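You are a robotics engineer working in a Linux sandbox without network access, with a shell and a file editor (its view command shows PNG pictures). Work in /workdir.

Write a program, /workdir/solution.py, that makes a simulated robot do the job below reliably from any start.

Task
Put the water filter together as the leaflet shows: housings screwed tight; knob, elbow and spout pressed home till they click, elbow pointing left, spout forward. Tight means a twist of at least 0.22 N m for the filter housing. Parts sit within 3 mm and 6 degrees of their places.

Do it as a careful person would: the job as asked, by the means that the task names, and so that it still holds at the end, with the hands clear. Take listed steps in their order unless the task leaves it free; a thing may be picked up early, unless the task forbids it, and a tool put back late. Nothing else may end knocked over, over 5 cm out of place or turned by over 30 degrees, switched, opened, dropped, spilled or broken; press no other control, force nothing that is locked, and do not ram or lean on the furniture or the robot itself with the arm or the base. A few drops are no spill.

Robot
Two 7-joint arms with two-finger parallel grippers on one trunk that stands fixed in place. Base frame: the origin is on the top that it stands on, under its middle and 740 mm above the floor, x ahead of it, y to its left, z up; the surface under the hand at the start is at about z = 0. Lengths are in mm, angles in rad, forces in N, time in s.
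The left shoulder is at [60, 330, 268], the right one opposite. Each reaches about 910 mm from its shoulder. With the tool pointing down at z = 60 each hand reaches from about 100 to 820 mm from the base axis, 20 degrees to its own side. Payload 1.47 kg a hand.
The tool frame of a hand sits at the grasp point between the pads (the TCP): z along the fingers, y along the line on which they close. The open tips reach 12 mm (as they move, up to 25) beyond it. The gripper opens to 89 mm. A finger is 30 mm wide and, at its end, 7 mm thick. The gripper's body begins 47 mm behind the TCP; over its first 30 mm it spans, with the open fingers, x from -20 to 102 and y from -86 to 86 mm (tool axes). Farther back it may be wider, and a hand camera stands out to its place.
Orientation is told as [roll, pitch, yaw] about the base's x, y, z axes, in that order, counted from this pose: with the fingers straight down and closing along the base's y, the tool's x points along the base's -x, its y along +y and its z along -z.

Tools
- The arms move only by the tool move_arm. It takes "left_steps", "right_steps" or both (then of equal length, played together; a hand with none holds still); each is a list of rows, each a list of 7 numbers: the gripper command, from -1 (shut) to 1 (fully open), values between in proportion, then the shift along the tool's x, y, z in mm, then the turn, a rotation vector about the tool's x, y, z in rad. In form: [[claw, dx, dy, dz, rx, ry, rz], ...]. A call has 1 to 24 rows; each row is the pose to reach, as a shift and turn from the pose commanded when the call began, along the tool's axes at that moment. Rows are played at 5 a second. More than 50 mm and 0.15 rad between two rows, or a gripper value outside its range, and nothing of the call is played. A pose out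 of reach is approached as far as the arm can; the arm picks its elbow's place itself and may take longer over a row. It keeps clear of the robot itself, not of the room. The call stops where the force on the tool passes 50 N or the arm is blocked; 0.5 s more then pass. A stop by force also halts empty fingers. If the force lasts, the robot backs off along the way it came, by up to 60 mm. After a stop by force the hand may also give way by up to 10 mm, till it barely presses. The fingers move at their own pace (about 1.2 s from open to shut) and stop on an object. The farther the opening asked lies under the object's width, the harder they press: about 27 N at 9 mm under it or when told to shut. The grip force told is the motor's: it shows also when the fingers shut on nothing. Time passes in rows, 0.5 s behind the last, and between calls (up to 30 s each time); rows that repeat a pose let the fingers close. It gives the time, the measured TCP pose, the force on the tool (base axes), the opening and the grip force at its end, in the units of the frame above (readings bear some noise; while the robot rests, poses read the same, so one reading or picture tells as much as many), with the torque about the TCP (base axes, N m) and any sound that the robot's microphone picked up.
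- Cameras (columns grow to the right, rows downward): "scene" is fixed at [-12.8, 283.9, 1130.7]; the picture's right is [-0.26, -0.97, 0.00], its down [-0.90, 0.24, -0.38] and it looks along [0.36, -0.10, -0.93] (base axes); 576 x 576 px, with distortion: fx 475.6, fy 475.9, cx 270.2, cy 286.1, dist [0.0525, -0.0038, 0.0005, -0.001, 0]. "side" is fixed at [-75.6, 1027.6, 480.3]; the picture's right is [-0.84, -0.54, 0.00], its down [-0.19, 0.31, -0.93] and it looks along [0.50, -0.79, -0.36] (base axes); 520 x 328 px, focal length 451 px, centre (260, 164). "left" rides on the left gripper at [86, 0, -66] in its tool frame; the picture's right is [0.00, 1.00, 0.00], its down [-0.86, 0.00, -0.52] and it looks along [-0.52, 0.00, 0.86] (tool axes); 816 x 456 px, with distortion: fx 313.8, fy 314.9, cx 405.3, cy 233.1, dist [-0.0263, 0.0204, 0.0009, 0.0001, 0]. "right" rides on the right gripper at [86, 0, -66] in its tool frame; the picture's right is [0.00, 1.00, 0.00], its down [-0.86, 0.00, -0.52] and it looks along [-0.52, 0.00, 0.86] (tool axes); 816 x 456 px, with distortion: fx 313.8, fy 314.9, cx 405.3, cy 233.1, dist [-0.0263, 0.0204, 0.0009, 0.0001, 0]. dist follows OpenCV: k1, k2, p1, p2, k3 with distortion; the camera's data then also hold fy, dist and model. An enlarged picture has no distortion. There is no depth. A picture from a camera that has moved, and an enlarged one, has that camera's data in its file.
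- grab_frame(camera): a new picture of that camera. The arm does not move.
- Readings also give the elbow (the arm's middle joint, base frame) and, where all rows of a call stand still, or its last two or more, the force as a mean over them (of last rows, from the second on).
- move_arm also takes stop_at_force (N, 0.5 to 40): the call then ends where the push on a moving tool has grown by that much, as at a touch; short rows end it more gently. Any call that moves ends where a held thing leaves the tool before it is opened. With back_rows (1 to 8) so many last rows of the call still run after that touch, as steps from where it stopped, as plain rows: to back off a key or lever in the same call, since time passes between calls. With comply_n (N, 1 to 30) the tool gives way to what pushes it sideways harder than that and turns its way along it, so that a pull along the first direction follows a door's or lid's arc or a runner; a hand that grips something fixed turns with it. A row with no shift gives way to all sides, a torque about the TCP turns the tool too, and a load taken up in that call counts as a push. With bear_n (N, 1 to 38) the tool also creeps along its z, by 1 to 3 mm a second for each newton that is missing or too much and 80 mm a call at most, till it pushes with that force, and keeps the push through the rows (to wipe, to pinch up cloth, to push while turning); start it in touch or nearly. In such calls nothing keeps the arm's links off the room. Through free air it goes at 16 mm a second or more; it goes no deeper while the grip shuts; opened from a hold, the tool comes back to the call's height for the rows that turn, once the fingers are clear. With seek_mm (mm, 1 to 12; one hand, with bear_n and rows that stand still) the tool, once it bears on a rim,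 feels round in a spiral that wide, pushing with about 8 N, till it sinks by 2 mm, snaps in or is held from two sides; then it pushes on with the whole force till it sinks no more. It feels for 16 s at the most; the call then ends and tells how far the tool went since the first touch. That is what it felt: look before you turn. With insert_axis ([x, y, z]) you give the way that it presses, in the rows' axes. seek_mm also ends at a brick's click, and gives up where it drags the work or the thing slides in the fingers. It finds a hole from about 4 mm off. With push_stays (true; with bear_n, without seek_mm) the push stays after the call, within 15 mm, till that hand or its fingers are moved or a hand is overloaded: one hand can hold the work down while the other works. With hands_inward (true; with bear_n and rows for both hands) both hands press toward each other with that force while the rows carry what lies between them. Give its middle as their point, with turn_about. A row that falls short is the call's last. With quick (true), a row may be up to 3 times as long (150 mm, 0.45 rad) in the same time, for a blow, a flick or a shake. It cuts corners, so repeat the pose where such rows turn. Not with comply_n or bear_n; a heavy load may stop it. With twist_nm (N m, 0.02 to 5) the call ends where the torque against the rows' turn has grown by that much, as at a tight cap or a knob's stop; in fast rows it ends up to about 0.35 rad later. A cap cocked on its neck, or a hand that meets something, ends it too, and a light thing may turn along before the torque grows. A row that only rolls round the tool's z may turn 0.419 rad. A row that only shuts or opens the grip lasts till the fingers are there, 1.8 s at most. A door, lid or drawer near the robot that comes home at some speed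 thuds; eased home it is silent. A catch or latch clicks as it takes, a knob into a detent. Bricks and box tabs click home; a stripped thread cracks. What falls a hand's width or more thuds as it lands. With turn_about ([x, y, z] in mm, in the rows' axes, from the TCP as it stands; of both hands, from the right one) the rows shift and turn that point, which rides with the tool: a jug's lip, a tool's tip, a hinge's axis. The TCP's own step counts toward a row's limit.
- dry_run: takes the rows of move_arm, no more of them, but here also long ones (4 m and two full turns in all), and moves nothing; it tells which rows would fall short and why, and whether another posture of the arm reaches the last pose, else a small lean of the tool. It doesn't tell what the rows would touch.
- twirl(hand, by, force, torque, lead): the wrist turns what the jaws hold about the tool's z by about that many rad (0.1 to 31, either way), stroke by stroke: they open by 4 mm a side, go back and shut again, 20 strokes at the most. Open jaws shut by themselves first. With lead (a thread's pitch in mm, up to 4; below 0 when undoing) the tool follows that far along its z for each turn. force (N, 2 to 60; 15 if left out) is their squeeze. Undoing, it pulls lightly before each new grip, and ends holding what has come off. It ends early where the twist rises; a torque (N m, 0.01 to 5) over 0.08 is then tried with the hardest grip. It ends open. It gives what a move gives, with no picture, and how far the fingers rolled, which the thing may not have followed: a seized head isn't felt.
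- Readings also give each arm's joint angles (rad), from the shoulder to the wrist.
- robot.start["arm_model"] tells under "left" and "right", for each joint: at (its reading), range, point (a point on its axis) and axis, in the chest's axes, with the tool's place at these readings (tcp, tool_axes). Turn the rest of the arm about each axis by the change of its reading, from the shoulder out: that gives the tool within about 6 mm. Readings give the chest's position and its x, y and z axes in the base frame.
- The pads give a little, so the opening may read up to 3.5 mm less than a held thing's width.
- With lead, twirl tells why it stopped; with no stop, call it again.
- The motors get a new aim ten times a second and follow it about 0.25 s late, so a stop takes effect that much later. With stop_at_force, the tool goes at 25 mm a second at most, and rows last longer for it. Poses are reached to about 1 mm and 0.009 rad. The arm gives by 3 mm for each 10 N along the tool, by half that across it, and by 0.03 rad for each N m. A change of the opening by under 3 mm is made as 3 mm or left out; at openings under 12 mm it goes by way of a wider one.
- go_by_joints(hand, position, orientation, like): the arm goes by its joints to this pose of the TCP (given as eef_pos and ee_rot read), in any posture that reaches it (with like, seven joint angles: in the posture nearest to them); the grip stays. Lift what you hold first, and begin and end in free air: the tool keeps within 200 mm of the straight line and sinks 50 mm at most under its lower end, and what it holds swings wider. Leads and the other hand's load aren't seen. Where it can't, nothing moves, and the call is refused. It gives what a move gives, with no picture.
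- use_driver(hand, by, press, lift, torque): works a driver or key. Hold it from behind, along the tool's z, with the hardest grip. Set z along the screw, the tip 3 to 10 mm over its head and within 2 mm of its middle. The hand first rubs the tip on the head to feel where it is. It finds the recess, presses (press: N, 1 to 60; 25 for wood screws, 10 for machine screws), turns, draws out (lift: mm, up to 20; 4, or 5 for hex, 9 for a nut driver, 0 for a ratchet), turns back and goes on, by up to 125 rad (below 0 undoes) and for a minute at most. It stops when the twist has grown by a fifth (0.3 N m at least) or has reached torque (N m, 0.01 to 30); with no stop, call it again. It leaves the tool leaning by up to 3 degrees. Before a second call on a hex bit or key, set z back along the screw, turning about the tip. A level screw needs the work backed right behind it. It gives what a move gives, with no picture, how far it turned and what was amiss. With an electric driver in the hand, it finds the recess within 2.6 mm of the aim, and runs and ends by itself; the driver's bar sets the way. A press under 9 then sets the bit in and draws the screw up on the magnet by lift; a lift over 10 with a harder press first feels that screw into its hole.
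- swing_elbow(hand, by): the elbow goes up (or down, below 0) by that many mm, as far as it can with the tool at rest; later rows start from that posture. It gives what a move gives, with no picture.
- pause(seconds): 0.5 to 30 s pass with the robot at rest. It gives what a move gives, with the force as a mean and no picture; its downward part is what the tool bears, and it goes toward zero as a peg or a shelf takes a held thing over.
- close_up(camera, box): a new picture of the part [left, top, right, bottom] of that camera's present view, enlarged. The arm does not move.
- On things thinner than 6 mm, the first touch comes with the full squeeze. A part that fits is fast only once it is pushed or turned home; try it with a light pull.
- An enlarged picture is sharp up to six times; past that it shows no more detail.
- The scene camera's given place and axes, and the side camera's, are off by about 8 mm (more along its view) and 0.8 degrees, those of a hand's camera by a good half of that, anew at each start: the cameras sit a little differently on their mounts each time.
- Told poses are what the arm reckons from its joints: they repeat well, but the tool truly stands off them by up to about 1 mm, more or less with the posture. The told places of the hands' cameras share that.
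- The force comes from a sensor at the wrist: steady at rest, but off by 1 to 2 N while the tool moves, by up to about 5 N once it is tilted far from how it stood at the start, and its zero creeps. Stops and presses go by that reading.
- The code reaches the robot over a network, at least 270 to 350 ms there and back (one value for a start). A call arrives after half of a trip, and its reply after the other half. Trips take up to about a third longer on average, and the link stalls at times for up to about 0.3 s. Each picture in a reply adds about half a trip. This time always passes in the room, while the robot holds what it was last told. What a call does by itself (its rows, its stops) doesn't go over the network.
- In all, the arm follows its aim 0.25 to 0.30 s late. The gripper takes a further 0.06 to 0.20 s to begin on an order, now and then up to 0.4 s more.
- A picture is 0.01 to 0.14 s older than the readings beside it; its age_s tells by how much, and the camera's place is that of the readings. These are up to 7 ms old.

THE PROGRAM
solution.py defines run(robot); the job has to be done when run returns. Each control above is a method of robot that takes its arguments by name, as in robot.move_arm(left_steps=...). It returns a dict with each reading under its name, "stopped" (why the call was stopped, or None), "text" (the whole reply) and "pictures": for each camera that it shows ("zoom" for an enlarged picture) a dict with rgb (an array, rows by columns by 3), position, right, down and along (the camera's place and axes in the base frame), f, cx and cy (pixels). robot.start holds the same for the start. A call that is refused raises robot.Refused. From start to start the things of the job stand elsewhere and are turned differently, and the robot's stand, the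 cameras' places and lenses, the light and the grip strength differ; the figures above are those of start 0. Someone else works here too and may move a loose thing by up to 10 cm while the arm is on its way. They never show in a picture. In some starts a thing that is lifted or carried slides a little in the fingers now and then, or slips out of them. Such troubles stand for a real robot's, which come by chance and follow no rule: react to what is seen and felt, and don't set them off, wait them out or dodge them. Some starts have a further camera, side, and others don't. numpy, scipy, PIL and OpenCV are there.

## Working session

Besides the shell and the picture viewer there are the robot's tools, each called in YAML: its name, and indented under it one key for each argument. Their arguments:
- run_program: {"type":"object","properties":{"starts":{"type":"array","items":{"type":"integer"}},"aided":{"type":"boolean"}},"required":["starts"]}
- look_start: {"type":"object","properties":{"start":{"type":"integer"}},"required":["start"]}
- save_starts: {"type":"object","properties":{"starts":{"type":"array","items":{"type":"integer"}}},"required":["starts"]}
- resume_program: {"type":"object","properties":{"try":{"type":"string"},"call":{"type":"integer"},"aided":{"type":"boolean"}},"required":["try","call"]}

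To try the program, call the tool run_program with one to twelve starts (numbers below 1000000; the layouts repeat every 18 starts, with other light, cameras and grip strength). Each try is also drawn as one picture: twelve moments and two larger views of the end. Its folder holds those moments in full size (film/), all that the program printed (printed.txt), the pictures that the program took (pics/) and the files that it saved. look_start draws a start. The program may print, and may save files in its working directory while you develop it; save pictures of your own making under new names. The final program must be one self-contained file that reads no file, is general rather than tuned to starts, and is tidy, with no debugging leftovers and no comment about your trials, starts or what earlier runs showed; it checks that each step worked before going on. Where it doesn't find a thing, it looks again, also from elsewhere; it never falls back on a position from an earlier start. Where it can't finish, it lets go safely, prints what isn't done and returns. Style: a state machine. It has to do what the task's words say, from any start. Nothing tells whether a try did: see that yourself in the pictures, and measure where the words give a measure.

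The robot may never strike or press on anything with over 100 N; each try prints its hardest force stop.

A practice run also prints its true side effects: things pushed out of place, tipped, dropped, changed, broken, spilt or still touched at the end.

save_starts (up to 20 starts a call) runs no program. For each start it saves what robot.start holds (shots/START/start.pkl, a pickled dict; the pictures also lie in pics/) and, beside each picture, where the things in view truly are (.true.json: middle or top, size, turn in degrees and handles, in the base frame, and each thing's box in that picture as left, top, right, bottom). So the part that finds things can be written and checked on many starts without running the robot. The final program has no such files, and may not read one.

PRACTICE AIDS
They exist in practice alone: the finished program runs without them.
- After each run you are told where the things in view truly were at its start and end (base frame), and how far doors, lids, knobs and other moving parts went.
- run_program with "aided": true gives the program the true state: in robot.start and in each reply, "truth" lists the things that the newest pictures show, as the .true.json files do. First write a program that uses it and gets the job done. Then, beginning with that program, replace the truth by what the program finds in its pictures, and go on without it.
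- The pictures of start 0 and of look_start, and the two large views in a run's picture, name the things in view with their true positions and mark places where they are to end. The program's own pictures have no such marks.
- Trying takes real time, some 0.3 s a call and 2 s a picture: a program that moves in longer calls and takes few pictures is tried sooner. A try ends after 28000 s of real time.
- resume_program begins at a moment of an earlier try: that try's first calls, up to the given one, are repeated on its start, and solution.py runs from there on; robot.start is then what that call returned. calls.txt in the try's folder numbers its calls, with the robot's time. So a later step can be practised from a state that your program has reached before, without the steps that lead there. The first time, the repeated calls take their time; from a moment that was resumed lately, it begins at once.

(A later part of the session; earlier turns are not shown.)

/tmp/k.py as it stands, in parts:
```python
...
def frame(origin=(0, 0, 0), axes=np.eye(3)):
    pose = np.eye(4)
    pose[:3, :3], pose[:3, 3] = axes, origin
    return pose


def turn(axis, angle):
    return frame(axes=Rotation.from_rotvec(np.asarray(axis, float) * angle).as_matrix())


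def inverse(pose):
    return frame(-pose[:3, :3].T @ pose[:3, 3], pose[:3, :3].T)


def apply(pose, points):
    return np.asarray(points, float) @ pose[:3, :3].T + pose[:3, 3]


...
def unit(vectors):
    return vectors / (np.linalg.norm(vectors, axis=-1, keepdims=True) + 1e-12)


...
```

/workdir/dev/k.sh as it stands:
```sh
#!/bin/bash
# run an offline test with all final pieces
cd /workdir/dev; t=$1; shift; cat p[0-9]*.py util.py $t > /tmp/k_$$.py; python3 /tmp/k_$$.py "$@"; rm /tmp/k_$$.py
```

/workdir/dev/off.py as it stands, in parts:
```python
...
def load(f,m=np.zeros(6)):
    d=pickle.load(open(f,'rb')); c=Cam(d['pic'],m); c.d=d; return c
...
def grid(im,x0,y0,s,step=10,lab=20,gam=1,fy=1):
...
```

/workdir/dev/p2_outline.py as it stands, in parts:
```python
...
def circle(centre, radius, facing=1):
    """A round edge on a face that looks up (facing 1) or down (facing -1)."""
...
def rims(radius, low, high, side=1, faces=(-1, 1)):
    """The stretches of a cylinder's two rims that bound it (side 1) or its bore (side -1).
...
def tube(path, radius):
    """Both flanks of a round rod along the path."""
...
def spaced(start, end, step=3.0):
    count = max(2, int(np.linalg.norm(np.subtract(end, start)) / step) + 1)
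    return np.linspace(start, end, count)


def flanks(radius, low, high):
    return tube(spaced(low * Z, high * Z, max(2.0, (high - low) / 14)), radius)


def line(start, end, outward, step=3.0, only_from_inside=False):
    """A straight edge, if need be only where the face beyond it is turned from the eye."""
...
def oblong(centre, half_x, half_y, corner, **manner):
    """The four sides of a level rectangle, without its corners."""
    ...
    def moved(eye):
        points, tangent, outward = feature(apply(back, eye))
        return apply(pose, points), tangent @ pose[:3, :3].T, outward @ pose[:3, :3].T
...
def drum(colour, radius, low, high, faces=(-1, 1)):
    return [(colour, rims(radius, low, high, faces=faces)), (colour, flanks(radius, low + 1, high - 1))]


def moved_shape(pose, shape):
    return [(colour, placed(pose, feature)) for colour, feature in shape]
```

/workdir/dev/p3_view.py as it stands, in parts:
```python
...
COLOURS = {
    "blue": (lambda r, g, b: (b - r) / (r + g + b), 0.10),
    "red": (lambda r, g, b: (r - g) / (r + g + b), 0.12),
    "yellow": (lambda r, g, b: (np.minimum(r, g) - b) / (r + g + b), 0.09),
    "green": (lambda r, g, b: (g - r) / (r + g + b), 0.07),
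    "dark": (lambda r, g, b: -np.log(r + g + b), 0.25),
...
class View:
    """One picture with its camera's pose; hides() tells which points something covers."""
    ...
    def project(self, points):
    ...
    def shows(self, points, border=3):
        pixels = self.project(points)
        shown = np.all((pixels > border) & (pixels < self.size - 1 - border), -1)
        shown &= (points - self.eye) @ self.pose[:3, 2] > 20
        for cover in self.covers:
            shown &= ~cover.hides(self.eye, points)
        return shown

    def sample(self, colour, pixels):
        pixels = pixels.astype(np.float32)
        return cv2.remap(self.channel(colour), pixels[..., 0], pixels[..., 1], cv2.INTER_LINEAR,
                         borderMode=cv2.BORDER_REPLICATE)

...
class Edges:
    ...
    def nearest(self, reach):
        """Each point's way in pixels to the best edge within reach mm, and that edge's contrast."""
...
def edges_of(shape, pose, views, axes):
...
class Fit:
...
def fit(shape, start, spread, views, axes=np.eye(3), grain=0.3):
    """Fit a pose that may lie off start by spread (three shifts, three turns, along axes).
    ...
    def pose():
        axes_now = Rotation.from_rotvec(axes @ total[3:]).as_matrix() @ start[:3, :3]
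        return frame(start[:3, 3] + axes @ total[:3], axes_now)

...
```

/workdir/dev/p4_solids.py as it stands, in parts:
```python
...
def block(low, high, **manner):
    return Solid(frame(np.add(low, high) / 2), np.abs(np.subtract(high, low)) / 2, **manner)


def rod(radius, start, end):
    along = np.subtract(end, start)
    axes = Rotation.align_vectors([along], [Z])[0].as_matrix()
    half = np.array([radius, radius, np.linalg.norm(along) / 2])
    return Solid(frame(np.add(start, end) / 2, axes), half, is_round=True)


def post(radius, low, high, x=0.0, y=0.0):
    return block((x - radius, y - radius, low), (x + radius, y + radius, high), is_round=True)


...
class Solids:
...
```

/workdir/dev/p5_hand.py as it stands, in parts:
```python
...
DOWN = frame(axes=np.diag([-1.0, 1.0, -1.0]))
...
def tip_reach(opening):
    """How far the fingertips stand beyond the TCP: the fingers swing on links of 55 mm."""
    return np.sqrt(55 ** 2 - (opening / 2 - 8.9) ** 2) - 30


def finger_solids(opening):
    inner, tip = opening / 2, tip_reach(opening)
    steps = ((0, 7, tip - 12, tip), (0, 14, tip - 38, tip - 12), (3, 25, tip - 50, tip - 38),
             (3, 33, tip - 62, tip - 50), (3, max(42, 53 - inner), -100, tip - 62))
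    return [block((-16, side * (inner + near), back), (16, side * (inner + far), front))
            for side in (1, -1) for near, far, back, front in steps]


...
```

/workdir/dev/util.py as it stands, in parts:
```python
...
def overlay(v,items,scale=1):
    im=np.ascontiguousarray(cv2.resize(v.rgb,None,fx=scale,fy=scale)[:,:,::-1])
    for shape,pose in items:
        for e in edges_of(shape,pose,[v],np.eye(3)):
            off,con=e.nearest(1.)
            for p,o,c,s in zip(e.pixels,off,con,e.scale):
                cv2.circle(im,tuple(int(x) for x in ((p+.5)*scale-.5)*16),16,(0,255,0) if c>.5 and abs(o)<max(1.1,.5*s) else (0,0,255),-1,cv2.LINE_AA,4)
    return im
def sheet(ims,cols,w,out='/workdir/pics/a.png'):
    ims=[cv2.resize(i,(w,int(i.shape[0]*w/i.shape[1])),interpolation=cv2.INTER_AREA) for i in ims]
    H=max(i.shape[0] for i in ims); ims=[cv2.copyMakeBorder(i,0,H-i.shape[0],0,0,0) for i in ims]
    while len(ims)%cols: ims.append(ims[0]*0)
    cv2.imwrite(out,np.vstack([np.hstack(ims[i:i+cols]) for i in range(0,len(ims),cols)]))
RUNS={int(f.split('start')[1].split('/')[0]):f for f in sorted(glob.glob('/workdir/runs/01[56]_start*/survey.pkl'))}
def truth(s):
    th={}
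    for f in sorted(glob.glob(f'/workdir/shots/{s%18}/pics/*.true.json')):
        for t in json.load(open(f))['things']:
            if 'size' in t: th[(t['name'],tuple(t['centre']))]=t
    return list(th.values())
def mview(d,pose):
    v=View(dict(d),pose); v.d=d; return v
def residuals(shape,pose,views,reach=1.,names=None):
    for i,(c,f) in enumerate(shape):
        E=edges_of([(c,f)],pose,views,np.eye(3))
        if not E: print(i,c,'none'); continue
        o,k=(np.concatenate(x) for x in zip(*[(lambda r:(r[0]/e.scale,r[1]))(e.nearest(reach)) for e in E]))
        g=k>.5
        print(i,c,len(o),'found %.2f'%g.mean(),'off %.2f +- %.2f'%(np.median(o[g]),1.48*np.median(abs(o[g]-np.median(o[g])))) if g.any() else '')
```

```bash
cd /workdir/dev; cat > p6_things.py <<'EOF'

# --------------------------------------------------------------------------------------
# The things of the job. A part's frame has z up as it sits on the base, and x the way it points.
# --------------------------------------------------------------------------------------


@dataclass(eq=False)
class Kind:
    name: str
    shape: list
    solids: list
    rests: list = field(default_factory=lambda: [frame()])      # how it can lie on a level floor
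    is_round: bool = False

    @functools.cached_property
    def skin(self):
        return skin(self.solids, 8)


def on_side(radius, length):
    return frame((-length / 2, 0, radius)) @ turn(Y, np.pi / 2)


def upside_down(length):
    return frame(length * Z) @ turn(Y, np.pi)


def cartridge(name, colour):
    shape = drum(colour, 19, 0, 8, faces=(-1,)) + drum(colour, 19, 78, 86, faces=(1,))
    shape += [("any", flanks(18, 12, 74)), ("dark", circle(86 * Z, 6.3)), ("dark", circle(0 * Z, 6.3, -1))]
    return Kind(name, shape, [post(19, 0, 86)], [frame(), on_side(19, 86), upside_down(86)], is_round=True)


def flat_rests(radius, middle):
    return [frame(radius * Z) @ turn(X, side * np.pi / 2) @ frame(-np.array(middle)) for side in (1, -1)]


PORTS = {"sediment": (-85, 14), "carbon": (0, 14), "mineral": (85, 14)}
PORT_COLOURS = {"sediment": "yellow", "carbon": "dark", "mineral": "green"}
INLET, OUTLET, STEM = (-147, 14), (147, 14), (42.5, -47)

KNOB = Kind("knob", drum("blue", 12.5, 0, 18), [post(12.5, 0, 18)],
            [frame(), on_side(12.5, 18), upside_down(18)], is_round=True)
SEAL = Kind("seal", [("red", rims(29, 0, 5)), ("red", rims(23.5, 0, 5, side=-1))],
            [post(29, 0, 5)], is_round=True)
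CARTRIDGES = {name: cartridge(f"{name} cartridge", colour) for name, colour in PORT_COLOURS.items()}
HOUSING = Kind("housing",
               drum("blue", 28, 0, 18, faces=(-1,)) + drum("blue", 28, 97, 103.5, faces=(1,))
               + [("any", flanks(27, 22, 93))],
               [post(28, 0, 105)], [frame(), on_side(28, 105), upside_down(105)], is_round=True)

PLUG = [("any", flanks(5, -12, -2))]
ELBOW = Kind("elbow",
             PLUG + [("any", flanks(9, 1, 10)), ("any", rims(9, 0, 30)), ("any", circle(30 * Z, 8)),
                     ("any", tube(spaced((11, 0, 20), (21, 0, 20), 1.5), 8.5))]
             + moved_shape(frame(20 * Z) @ turn(Y, np.pi / 2), drum("blue", 8, 22.5, 26, faces=(1,))),
             [post(5, -14, 0), post(9, 0, 30), rod(8.5, (0, 0, 20), (26, 0, 20))],
             [frame(20 * Z)] + flat_rests(9, (0, 0, 15)))

BEND = np.linspace(np.pi, 0, 25)
SPOUT_PIPE = np.r_[spaced(38 * Z, 112 * Z, 4), np.c_[30 + 30 * np.cos(BEND), 0 * BEND, 116 + 30 * np.sin(BEND)],
                   spaced((60, 0, 112), (60, 0, 101), 4)]
SPOUT = Kind("spout",
             PLUG + [("any", flanks(9, 1, 29)), ("any", rims(9, 0, 30, faces=(-1,))), ("any", tube(SPOUT_PIPE, 4.5))],
             [post(5, -14, 0), post(9, 0, 35), post(4.5, 35, 116), post(4.5, 100, 116, x=60)]
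             + [rod(4.5, start, end) for start, end in zip(SPOUT_PIPE[19:43:6], SPOUT_PIPE[25:44:6])],
             [frame(20 * Z)] + flat_rests(7, (20, 0, 80)))

PLATE = block((-165, -63, 0), (165, 63, 32), is_floor=True)
BASE = Kind(
    "base",
    [("plain", side) for side in oblong(31 * Z, 164.2, 62.2, 6, step=8, only_from_inside=True)]
    + [(PORT_COLOURS[name], side) for name, (x, _) in PORTS.items()
       for side in oblong(np.array([x, -25.3, 32]), 24.6, 5.2, 2, step=2)]
    + [edge for port in PORTS.values() for edge in moved_shape(
        frame((*port, 0)), [("any", circle(46 * Z, 21.1)), ("any", flanks(6, 48, 59))])]
    + [edge for socket in (INLET, OUTLET) for edge in moved_shape(
        frame((*socket, 0)), [("any", rims(11, 32, 47.6)), ("any", circle(47.6 * Z, 5.15))])]
    + moved_shape(frame((*STEM, 0)), [("any", rims(8, 32, 35))]),
    [PLATE, post(8, 32, 46, *STEM), post(11, 32, 48, *INLET), post(11, 32, 48, *OUTLET)]
    + [solid for port in PORTS.values() for solid in (post(22.5, 32, 46, *port), post(6, 46, 62, *port))])

TRAY = Kind(
    "tray", [("plain", side) for side in oblong(14 * Z, 160, 120, 25, step=8)],
    [block((-160, -120, 0), (160, 120, 4), is_floor=True)]
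    + [block(np.multiply(low, (sign, sign, 1)), np.multiply(high, (sign, sign, 1))) for sign in (1, -1)
       for low, high in (((156, -120, 0), (160, 120, 20)), ((-160, 116, 0), (160, 120, 20)))])
HOLDER = Kind("holder", [], [post(12, 4, 20)])

LEAFLET_SLOPE = turn(Y, -0.96)
LEAFLET = Kind(
    "leaflet",
    moved_shape(LEAFLET_SLOPE, [("plain", line(-200 * Y, 200 * Y, -X, step=10))]
                + [("plain", line((10, side * 210, 0), (130, side * 210, 0), side * Y, step=8)) for side in (1, -1)]),
    moved(LEAFLET_SLOPE, [block((0, -212, -200), (330, 212, 3))]))
TABLE_EDGE = Kind("wall", [("green", line(-750 * Y, 750 * Y, X, step=15))], [block((0, -2000, -100), (500, 2000, 1500))])

EOF
cat >> p3_view.py <<'EOF'

class Plan:
    """The table as seen from above, pieced together from several views."""

    CELL = 3.0

    def __init__(self, views, low, high):
        self.views = views
        self.grid = np.stack(np.meshgrid(*(np.arange(a, b, self.CELL) for a, b in zip(low, high)), indexing="ij"), -1)
        self.layer = functools.lru_cache(None)(self.layer)
        self.sights = functools.lru_cache(None)(self.sights)

    def sights(self, height):
        """For each view, the cells' pixels and the weight that it has for them."""
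        points = np.dstack([self.grid, np.full(self.grid.shape[:2], height)])
        coarse, found = points[::3, ::3].reshape(-1, 3), []
        for view in self.views:
            weight = view.shows(coarse) * (1 - 1e-6 + 1e-6) * unit(view.eye - coarse)[:, 2] ** 4 + 1e-6
            weight = weight.reshape(points[::3, ::3].shape[:2]).astype(np.float32)
            found.append((view.project(points), cv2.resize(cv2.erode(weight, None), points.shape[1::-1])))
        return found

    def layer(self, colour, height):
        """How much of the colour there is at this height, in units of a clear edge."""
        total = sum(np.atleast_3d(view.sample(colour, pixels)) * weight[..., None]
                    for view, (pixels, weight) in zip(self.views, self.sights(height)))
        weights = sum(weight for _, weight in self.sights(height))
        return total.mean(2) / weights / COLOURS[colour][1]

    def matches(self, shape, rest, yaws, count):
        """The poses, each a rest turned by a yaw and shifted, where the shape's outline shows best."""
        eye = apply(inverse(rest), (1, 1, 5000))
        outline = []
        for colour, feature in shape:
            points, _, outward = feature(eye)
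            points, outward = apply(rest, points), outward @ rest[:3, :3].T
            outline += [(colour, point, unit(way[:2])) for point, way in zip(points, outward) if np.hypot(*way[:2]) > 0.5]
        outline = outline[::1 + len(outline) // 110]
        margin = int(max(np.hypot(*point[:2]) for _, point, _ in outline) / self.CELL) + 3
        layers = {key: np.pad(self.layer(*key), margin, mode="edge")
                  for key in {(colour, 10 * round(point[2] / 10)) for colour, point, _ in outline}}
        rows, columns = self.grid.shape[:2]
        scores = np.zeros((len(yaws), rows, columns), np.float32)
        for score, yaw in zip(scores, yaws):
            spin = turn(Z, yaw)[:2, :2]
            for colour, point, outward in outline:
                layer = layers[colour, 10 * round(point[2] / 10)]
                cells = margin + np.rint((point[:2] + np.outer((-3.5, 3.5), outward)) @ spin.T / self.CELL).astype(int)
                inside, outside = (layer[i:i + rows, j:j + columns] for i, j in cells)
                score += np.clip(np.abs(inside - outside) if colour == "any" else inside - outside, 0, 1)
        best = scores.max(0)
        peaks = np.argwhere(best == cv2.dilate(best, np.ones((9, 9))))
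        peaks = peaks[np.argsort(-best[tuple(peaks.T)])[:count]]
        return [(best[i, j] / len(outline), frame((*self.grid[i, j], 0)) @ turn(Z, yaws[scores[:, i, j].argmax()]) @ rest)
                for i, j in peaks]

EOF
sed -i 's/ \* (1 - 1e-6 + 1e-6)//' p3_view.py
cat >> util.py <<'EOF'
def survey(s):
    M=pickle.load(open('/workdir/dev/mounts.pkl','rb')); V=[]
    for d in pickle.load(open(RUNS[s],'rb')):
        if d['zoom']: continue
        v=mview(d,d['pose']@M[s,d['hand']]); v.covers=[Solids(moved(d['pose'],finger_solids(d['opening'])))]; V.append(v)
    return V
EOF
cat > t5.py <<'EOF'
s=int(sys.argv[1]); V=survey(s); t=time.time()
P=Plan(V,(-100,-850),(800,700)); T=truth(s)
ims=[]
for c,h in (('blue',100),('plain',10),('green',90),('dark',90),('red',10),('green',0)):
    l=P.layer(c,h); ims.append(cv2.cvtColor(np.clip((l-np.median(l))*40+128,0,255).astype('u1')[::-1,::-1],8))
sheet(ims,3,520); print(time.time()-t)
def show(k,rest,yaws,n,key):
    t=time.time(); m=P.matches(k.shape,rest,yaws,n); c=(k.skin.min(0)+k.skin.max(0))/2
    out=[]
    for sc,p in m:
        d=min([np.linalg.norm(apply(p,c)[:2]-q['centre'][:2]) for q in T if key in q['name']]+[999]); out.append('%.2f@%d'%(sc,d))
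    print(k.name,'%.1fs'%(time.time()-t),*out)
Y_=lambda n,r=2*np.pi: np.arange(n)*r/n
show(BASE,frame(),Y_(120),3,'base'); show(TRAY,frame(),Y_(60,np.pi),4,'tray'); show(LEAFLET,frame(),np.radians([-4,-2,0,2,4]),3,'leaflet')
print([(round(float(a),2),p[0,3]) for a,p in P.matches(TABLE_EDGE.shape,frame(),[0],5)])
show(HOUSING,frame(),[0],5,'filter housing'); show(HOUSING,HOUSING.rests[1],Y_(36),4,'filter housing')
for n,k in CARTRIDGES.items(): show(k,frame(),[0],4,n)
show(SEAL,frame(10*Z),[0],5,'seal'); show(KNOB,frame(),[0],5,'knob'); show(ELBOW,ELBOW.rests[0],Y_(24),5,'elbow'); show(SPOUT,SPOUT.rests[0],Y_(36),4,'spout')
EOF
./k.sh t5.py 1
```

```text
1.0644114017486572
base 2.2s 0.92@2 0.55@401 0.54@402
tray 0.3s 1.00@684 0.98@1 0.59@676 0.58@40
leaflet 1.0s 0.84@79 0.69@564 0.57@670
[(0.52, np.float64(-13.0)), (0.31, np.float64(641.0)), (0.31, np.float64(641.0)), (0.31, np.float64(641.0)), (0.31, np.float64(641.0))]
housing 0.1s 0.76@5 0.76@999 0.74@2 0.63@77 0.58@681
housing 0.2s 0.72@2 0.50@6 0.49@6 0.48@67
sediment cartridge 0.1s 0.93@1 0.57@120 0.56@124 0.54@572
carbon cartridge 0.0s 0.75@542 0.73@176 0.72@468 0.69@537
mineral cartridge 0.0s 0.95@3 0.68@160 0.65@640 0.62@607
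seal 0.0s 0.90@1 0.80@2 0.75@3 0.27@50 0.26@50
knob 0.0s 0.84@157 0.83@1 0.82@740 0.78@676 0.78@123
elbow 0.2s 0.91@900 0.89@133 0.88@926 0.87@137 0.87@253
spout 1.9s 1.00@999 1.00@999 1.00@999 1.00@999
```

View /workdir/pics/a.png

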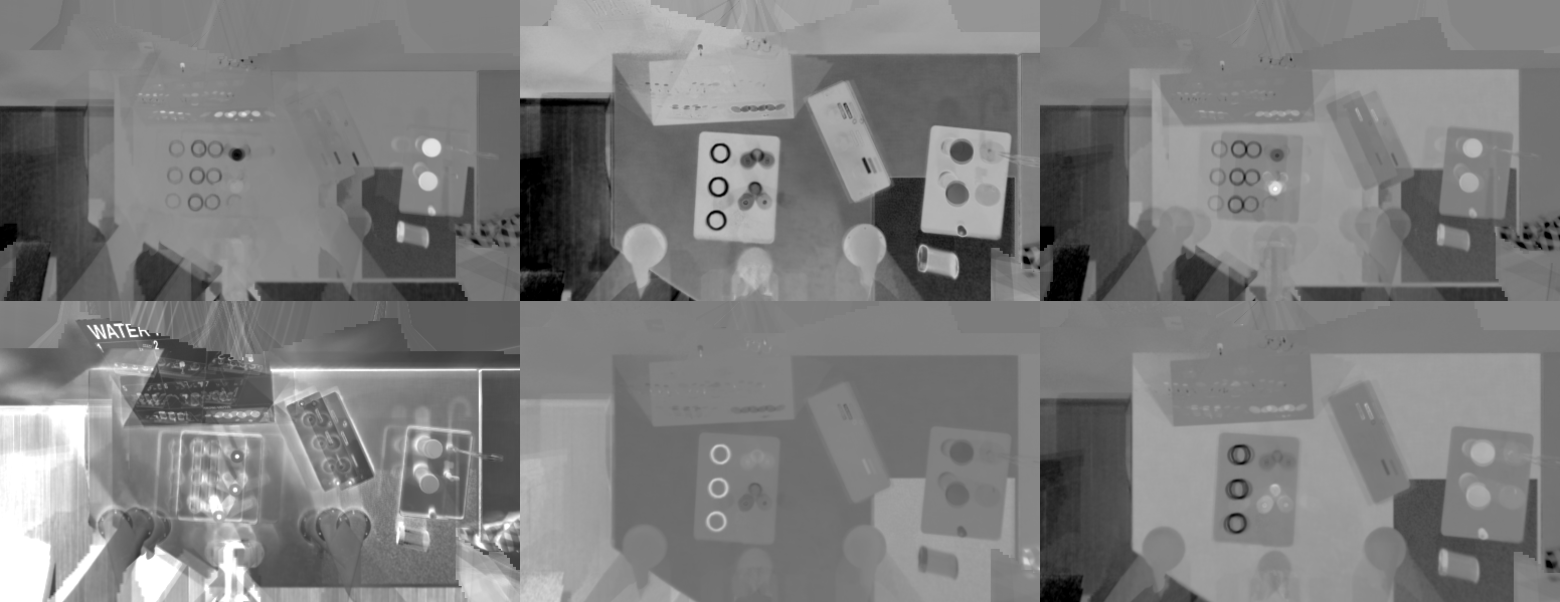

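```bash
cd /workdir/dev; cat >> util.py <<'EOF'
def view9(f,h='right'):
    M=pickle.load(open('/workdir/dev/mounts.pkl','rb')); d=pickle.load(open(f,'rb')); v=View(d['pic'],frame(*d['pose'])@M[9,h]); v.d=d; v.tool=frame(*d['pose'])
    v.covers=[Solids(moved(v.tool,finger_solids(d.get('opening') or 89)))]; return v
def pp(r): return '%s rot %s sup %.2f n %d doubt %s'%(r.pose[:3,3],np.degrees(Rotation.from_matrix(r.pose[:3,:3]).as_euler('xyz')),r.support,r.count,r.doubt*[1,1,1,57,57,57])
EOF
cat > t6.py <<'EOF'
B0=frame((500.6,-9.3,0))@turn(Z,np.radians(-161.5))
R='/workdir/runs/008_start9/'; ims=[]
for i in range(5):
    v=view9(R+f'b{i}.pkl'); r=fit(BASE.shape,B0,[4,4,4,.01,.01,.03],[v]); print('wide',pp(r))
    V=[view9(f) for f in sorted(glob.glob(R+f'b{i}?*.pkl'))]; r=fit(BASE.shape,B0,[4,4,4,.01,.01,.03],V,grain=.15); print('zoom',pp(r))
    if i==0: residuals(BASE.shape,r.pose,V+[v])
for k,n,p in ((KNOB,'knob',frame((280,-325,4))),(HOUSING,'hous',frame((321,-222,4))),(ELBOW,'elbow',frame((325.8,-317,20))@turn(Z,-1.52)),(SPOUT,'spout',frame((425.7,-313,20))@turn(Z,-1.52))):
    V=[view9(f) for f in sorted(glob.glob(R+f'p?{n}*.pkl'))]
    for v in V[:3]: print('  one',pp(fit(k.shape,p,[4,4,4,.04,.04,1e-4 if k.is_round else .1],[v])))
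    r=fit(k.shape,p,[4,4,4,.04,.04,1e-4 if k.is_round else .1],V); print(n,pp(r)); residuals(k.shape,r.pose,V)
    ims+=[overlay(v,[(k.shape,r.pose)]) for v in V[:3]]
sheet(ims,3,600)
EOF
./k.sh t6.py
```

```text
wide [499.74  -9.19  -0.14] rot [   0.07    0.   -161.42] sup 0.76 n 380 doubt [0.22 0.41 0.27 0.18 0.13 0.2 ]
zoom [500.34  -9.26  -0.12] rot [  -0.31   -0.   -161.41] sup 0.70 n 668 doubt [0.05 0.1  0.06 0.04 0.03 0.04]
0 plain 33 found 0.58 off 0.18 +- 0.38
1 plain 32 found 0.62 off -0.36 +- 0.07
2 plain 110 found 0.71 off 0.04 +- 0.07
3 plain none
4 yellow 12 found 1.00 off -0.19 +- 0.11
5 yellow 12 found 1.00 off 0.06 +- 0.05
6 yellow 62 found 1.00 off 0.02 +- 0.04
7 yellow 46 found 1.00 off -0.05 +- 0.06
8 dark 16 found 1.00 off 0.01 +- 0.09
9 dark 16 found 1.00 off -0.08 +- 0.08
10 dark 75 found 1.00 off 0.01 +- 0.04
11 dark 66 found 1.00 off 0.00 +- 0.07
12 green 16 found 1.00 off 0.21 +- 0.15
13 green 16 found 1.00 off -0.29 +- 0.19
14 green 86 found 1.00 off -0.05 +- 0.03
15 green 72 found 1.00 off -0.03 +- 0.07
16 any 115 found 0.62 off 0.13 +- 0.30
17 any 30 found 0.90 off -0.07 +- 0.19
18 any 122 found 0.60 off 0.10 +- 0.28
19 any 26 found 0.77 off -0.09 +- 0.36
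20 any 142 found 0.56 off 0.10 +- 0.32
21 any 33 found 0.91 off -0.18 +- 0.19
22 any 66 found 1.00 off -0.04 +- 0.19
23 any 60 found 1.00 off -0.09 +- 0.31
24 any 69 found 0.97 off -0.14 +- 0.49
25 any 60 found 0.98 off -0.16 +- 0.27
26 any 53 found 0.94 off 0.09 +- 0.35
wide [500.54  -8.96  -0.61] rot [  -0.06    0.06 -161.44] sup 0.63 n 316 doubt [0.21 0.4  0.26 0.16 0.13 0.21]
zoom [500.39  -9.33  -0.39] rot [   0.26   -0.04 -161.42] sup 0.47 n 469 doubt [0.04 0.09 0.06 0.03 0.03 0.05]
wide [499.12 -10.12   0.63] rot [   0.05   -0.21 -161.46] sup 0.80 n 418 doubt [0.53 0.27 0.53 0.23 0.15 0.08]
zoom [499.99  -9.25  -0.14] rot [  -0.18   -0.21 -161.47] sup 0.74 n 626 doubt [0.16 0.1  0.16 0.08 0.03 0.01]
wide [500.04  -8.39   1.09] rot [   0.04   -0.03 -161.49] sup 0.80 n 424 doubt [0.14 0.17 0.33 0.23 0.18 0.06]
zoom [500.34  -8.37  -0.02] rot [  -0.32    0.01 -161.47] sup 0.82 n 635 doubt [0.03 0.06 0.08 0.09 0.05 0.01]
wide [501.05  -9.6    0.03] rot [  -0.01    0.04 -161.45] sup 0.89 n 442 doubt [0.13 0.18 0.27 0.19 0.14 0.08]
zoom [500.54  -9.2   -0.21] rot [  -0.2     0.05 -161.49] sup 0.82 n 708 doubt [0.03 0.05 0.07 0.07 0.04 0.02]
  one [ 280.17 -324.45    3.86] rot [ 0.14 -0.03 -0.  ] sup 0.37 n 16 doubt [1.7  0.27 1.01 1.03 1.13 0.  ]
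  one [ 280.02 -326.19    2.56] rot [0.   0.15 0.  ] sup 0.56 n 24 doubt [0.47 1.39 1.29 1.12 1.03 0.  ]
  one [ 280.64 -324.63    3.24] rot [-0.13  0.1  -0.  ] sup 0.40 n 17 doubt [0.79 0.29 1.75 1.   1.12 0.  ]
knob [ 279.78 -324.52    1.08] rot [ 0.06 -0.09 -0.  ] sup 0.43 n 55 doubt [0.27 0.25 0.33 0.92 0.98 0.  ]
0 blue 75 found 0.45 off -0.08 +- 0.22
1 blue 54 found 0.65 off -0.04 +- 0.39
  one [ 322.4  -221.44    4.55] rot [-0.02 -0.7   0.  ] sup 0.48 n 51 doubt [1.02 0.33 0.79 0.27 0.58 0.  ]
  one [ 321.23 -221.61    3.18] rot [-0.99 -0.16  0.  ] sup 0.58 n 61 doubt [0.23 0.74 0.55 0.29 0.2  0.  ]
  one [ 321.9  -221.29    4.21] rot [-0.25  0.26 -0.  ] sup 0.32 n 16 doubt [0.56 0.53 1.86 0.99 0.9  0.  ]
hous [ 321.38 -221.28    3.25] rot [-0.01 -0.59  0.  ] sup 0.38 n 101 doubt [0.2  0.2  0.19 0.2  0.22 0.  ]
0 blue 119 found 0.54 off -0.28 +- 0.37
1 blue 42 found 0.45 off 0.18 +- 0.24
2 blue 50 found 0.62 off -0.21 +- 0.29
3 blue 4 found 1.00 off 0.32 +- 0.26
4 any 50 found 0.76 off 0.11 +- 0.62
  one [ 326.12 -316.17   19.07] rot [ -0.02  -0.13 -87.13] sup 0.32 n 32 doubt [1.74 0.26 0.92 0.74 1.12 1.31]
  one [ 326.02 -317.71   18.84] rot [ -0.22  -0.03 -86.51] sup 0.49 n 49 doubt [0.25 1.36 1.2  0.81 0.68 0.83]
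  one [ 326.63 -316.22   19.05] rot [ -0.49  -0.3  -86.26] sup 0.41 n 40 doubt [0.71 0.26 1.69 0.67 0.99 1.05]
elbow [ 325.47 -316.15   17.35] rot [  0.46  -0.01 -88.  ] sup 0.42 n 127 doubt [0.17 0.17 0.2  0.42 0.57 0.65]
0 any 36 found 0.25 off 0.06 +- 0.65
1 any 30 found 0.67 off 0.06 +- 0.22
2 any 60 found 0.63 off -0.23 +- 0.46
3 any 60 found 0.38 off 0.19 +- 0.38
4 any 42 found 0.79 off -0.08 +- 0.11
5 blue 60 found 0.67 off 0.09 +- 0.10
6 blue 12 found 0.50 off -0.26 +- 0.06
  one [ 425.81 -311.98   18.08] rot [  0.15   2.17 -86.9 ] sup 0.74 n 116 doubt [0.52 0.17 0.24 0.12 0.66 1.7 ]
  one [ 426.57 -312.13   18.7 ] rot [  0.22   1.22 -87.09] sup 0.71 n 51 doubt [1.33 0.21 1.11 0.41 0.9  2.85]
  one [ 425.53 -312.8    20.28] rot [  0.02  -0.4  -86.48] sup 0.59 n 91 doubt [0.37 1.21 1.19 0.54 0.18 0.34]
spout [ 426.21 -312.01   20.78] rot [ -0.08   1.3  -88.78] sup 0.64 n 455 doubt [0.08 0.09 0.16 0.08 0.07 0.21]
0 any 72 found 0.72 off 0.31 +- 0.44
1 any 180 found 0.87 off -0.01 +- 0.25
2 any 88 found 0.70 off 0.02 +- 0.30
3 any 373 found 0.82 off -0.03 +- 0.34
```

View /workdir/pics/a.png

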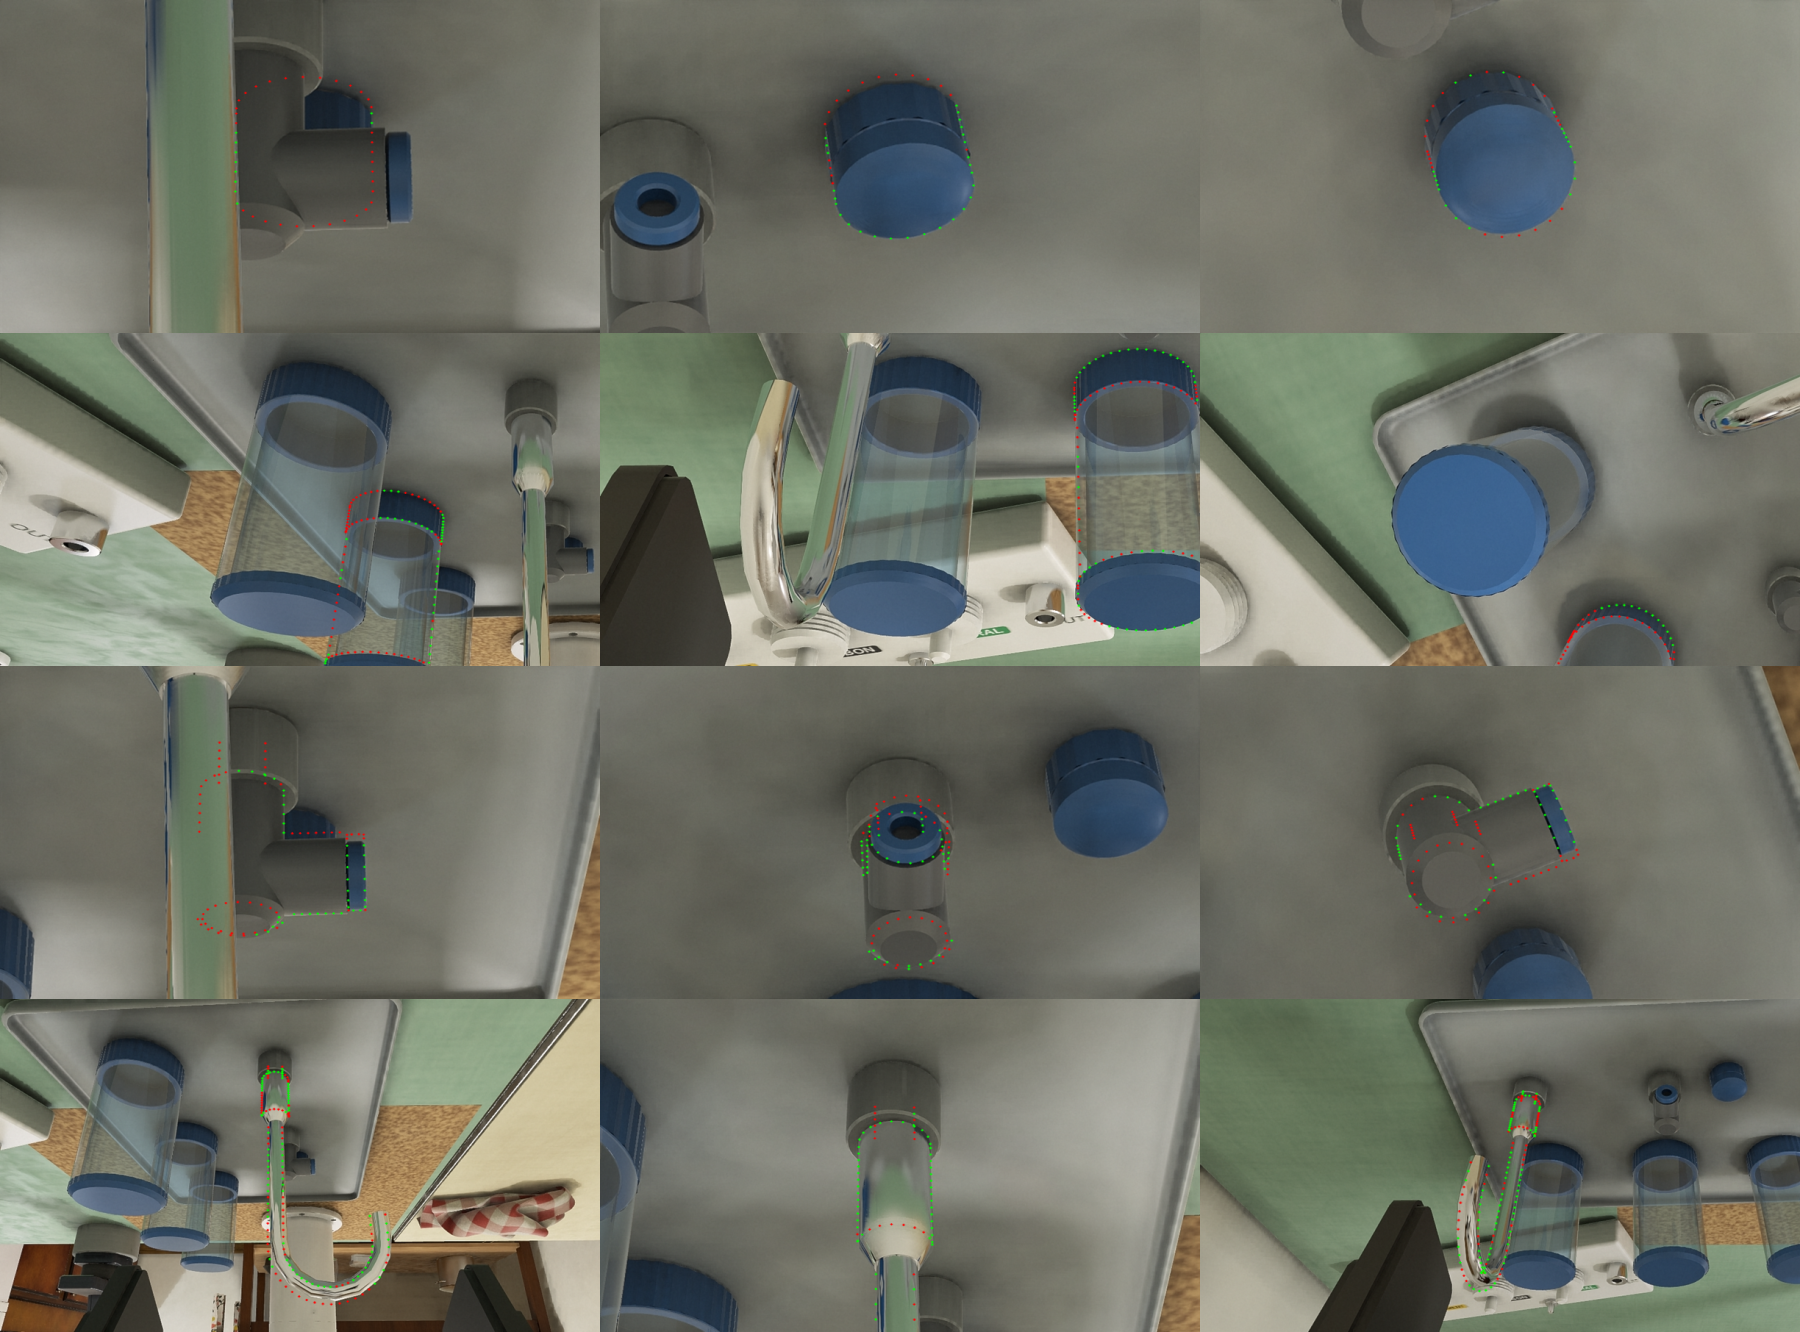

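```bash
cd /workdir/dev; cat >> util.py <<'EOF'
def tune(make,par,jobs,steps=(1.,.5,.25),sig=.2):
    def score(p,refit=True):
        sh=make(*p); s=0
        for j in jobs:
            r=fit(sh,j[1],j[2],[j[0]],grain=.35)
            E=edges_of(sh,r.pose,[j[0]],np.eye(3)); o,k=(np.concatenate(x) for x in zip(*[(lambda r:(r[0]/e.scale,r[1]))(e.nearest(1.)) for e in E]))
            s+=np.mean(np.clip(k,0,1)*np.exp(-(o/sig)**2))
        return s/len(jobs)
    par=list(par); best=score(par)
    for st in steps:
        for i in range(len(par)):
            for sg in (1,-1):
                while True:
                    q=list(par); q[i]+=sg*st; s=score(q)
                    if s>best+1e-3: best,par=s,q
                    else: break
    print(par,best); return par
EOF
cat > t7.py <<'EOF'
R='/workdir/runs/008_start9/'; ims=[]
def show(make,par,jobs):
    for j in jobs[:3]:
        r=fit(make(*par),j[1],j[2],[j[0]]); print('  ',pp(r)); ims.append(overlay(j[0],[(make(*par),r.pose)]))
sp=[2,2,1,.005,.005,1e-4]
J=[(view9(R+f'p{i}knob.pkl'),frame((280,-325,4)),sp) for i in (1,2)]
v=view9('/workdir/runs/009_start9/knobh.pkl'); J.append((v,v.tool@frame((0,0,tip_reach(25)+4))@DOWN,[2,1,2,.01,.01,1e-4]))
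mk=lambda r1,h1,r2,h2: [('blue',rims(r1,0,h1,faces=(-1,)))][:0]+[('blue',flanks(r1,1,h1)),('blue',lambda e,f=rims(r1,0,h1,faces=(-1,)):tuple(a[f(e)[0][:,2]<1] for a in f(e))),('blue',lambda e,f=rims(r2,0,h2):tuple(a[f(e)[0][:,2]>1] for a in f(e)))]
show(mk,tune(mk,[12.5,12,12.5,15.5],J),J)
J=[(view9(R+f'p{i}hous.pkl'),frame((421,-217,4)),sp) for i in (0,1,2)]
mk=lambda r,a,b,c,r2: drum("blue",r,0,a,faces=(-1,))+drum("blue",r,b,c,faces=(1,))+[("any",flanks(r2,22,93))]
show(mk,tune(mk,[28,18,97,102,27],J),J)
J=[(view9(R+f'p{i}elbow.pkl'),frame((325.8,-317,20))@turn(Z,-1.52),[2,2,1,.02,.02,.03]) for i in (0,1,2)]
mk=lambda top,rt,za,ra,rr,a,b: [("any",flanks(9,1,10)),("any",rims(9,0,top)),("any",circle(30*Z,rt)),("any",tube(spaced((11,0,za),(21,0,za),1.5),ra))]+moved_shape(frame(za*Z)@turn(Y,np.pi/2),drum("blue",rr,a,b,faces=(1,)))
show(mk,tune(mk,[28,6.5,20,8,7,22.5,26],J),J)
J=[(view9(R+f,),frame((425.7,-313,20))@turn(Z,-1.52)@turn(Y,.035),[2,2,1,.02,.02,.05]) for f in ('p0spoutf.pkl','p0spout.pkl','p1spoutf.pkl','p2spoutf.pkl','p1spout.pkl') ]
def mk(hb,rt,top,Rr,end):
    pipe=np.r_[spaced(38*Z,(top-4)*Z,4),np.c_[Rr+Rr*np.cos(BEND),0*BEND,top+Rr*np.sin(BEND)],spaced((2*Rr,0,top-4),(2*Rr,0,end),4)]
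    return [("any",flanks(9,1,hb-1)),("any",rims(9,0,hb,faces=(-1,))),("any",tube(pipe,rt))]
show(mk,tune(mk,[27,4.5,114,30,101],J),J)
sheet(ims,3,560)
EOF
./k.sh t7.py
```

```text
[12.5, 17.0, 12.5, 15.5] 0.4460643968939924
   [ 279.82 -325.06    3.99] rot [-0.  0. -0.] sup 0.86 n 37 doubt [0.2  0.47 0.44 0.14 0.14 0.  ]
   [ 280.61 -324.56    3.92] rot [-0.  0. -0.] sup 0.58 n 25 doubt [0.32 0.16 0.48 0.14 0.14 0.  ]
   [445.08  20.82  61.24] rot [  0.13   0.24 -71.62] sup 0.44 n 14 doubt [0.34 0.43 0.58 0.28 0.28 0.  ]
[28, 20.75, 97.75, 103.0, 28.0] 0.3861696914127987
   [ 421.14 -216.7     4.3 ] rot [ 0.03 -0.04 -0.  ] sup 0.70 n 97 doubt [0.37 0.21 0.26 0.11 0.12 0.  ]
   [ 420.9  -217.15    3.94] rot [0.   0.03 0.  ] sup 0.59 n 83 doubt [0.17 0.5  0.3  0.12 0.11 0.  ]
   [ 421.44 -216.64    3.83] rot [ 0.   -0.06 -0.  ] sup 0.53 n 72 doubt [0.19 0.26 0.42 0.12 0.12 0.  ]
[27.25, 7.5, 20, 8, 7, 22.5, 26] 0.4482855815974049
   [ 327.   -316.08   19.38] rot [ -0.14   0.07 -86.89] sup 0.56 n 49 doubt [0.75 0.19 0.36 0.45 0.56 0.72]
   [ 325.69 -317.24   19.95] rot [  0.02   0.19 -87.28] sup 0.74 n 65 doubt [0.2  0.53 0.43 0.44 0.48 0.5 ]
   [ 326.3 -316.2   19.9] rot [ -0.06  -0.13 -86.83] sup 0.65 n 56 doubt [0.28 0.18 0.48 0.44 0.51 0.6 ]
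[28.0, 5.0, 115.0, 29.5, 101.5] 0.5261183157453881
   [ 425.54 -311.89   20.07] rot [  0.09   2.17 -87.11] sup 0.96 n 54 doubt [0.57 0.16 0.42 0.34 0.51 1.42]
   [ 426.09 -312.1    20.36] rot [  0.08   2.23 -86.98] sup 0.68 n 97 doubt [0.44 0.18 0.19 0.13 0.44 1.1 ]
   [ 425.47 -312.46   20.11] rot [ -0.     1.93 -86.97] sup 0.73 n 43 doubt [0.21 0.52 0.44 0.54 0.32 0.58]
```

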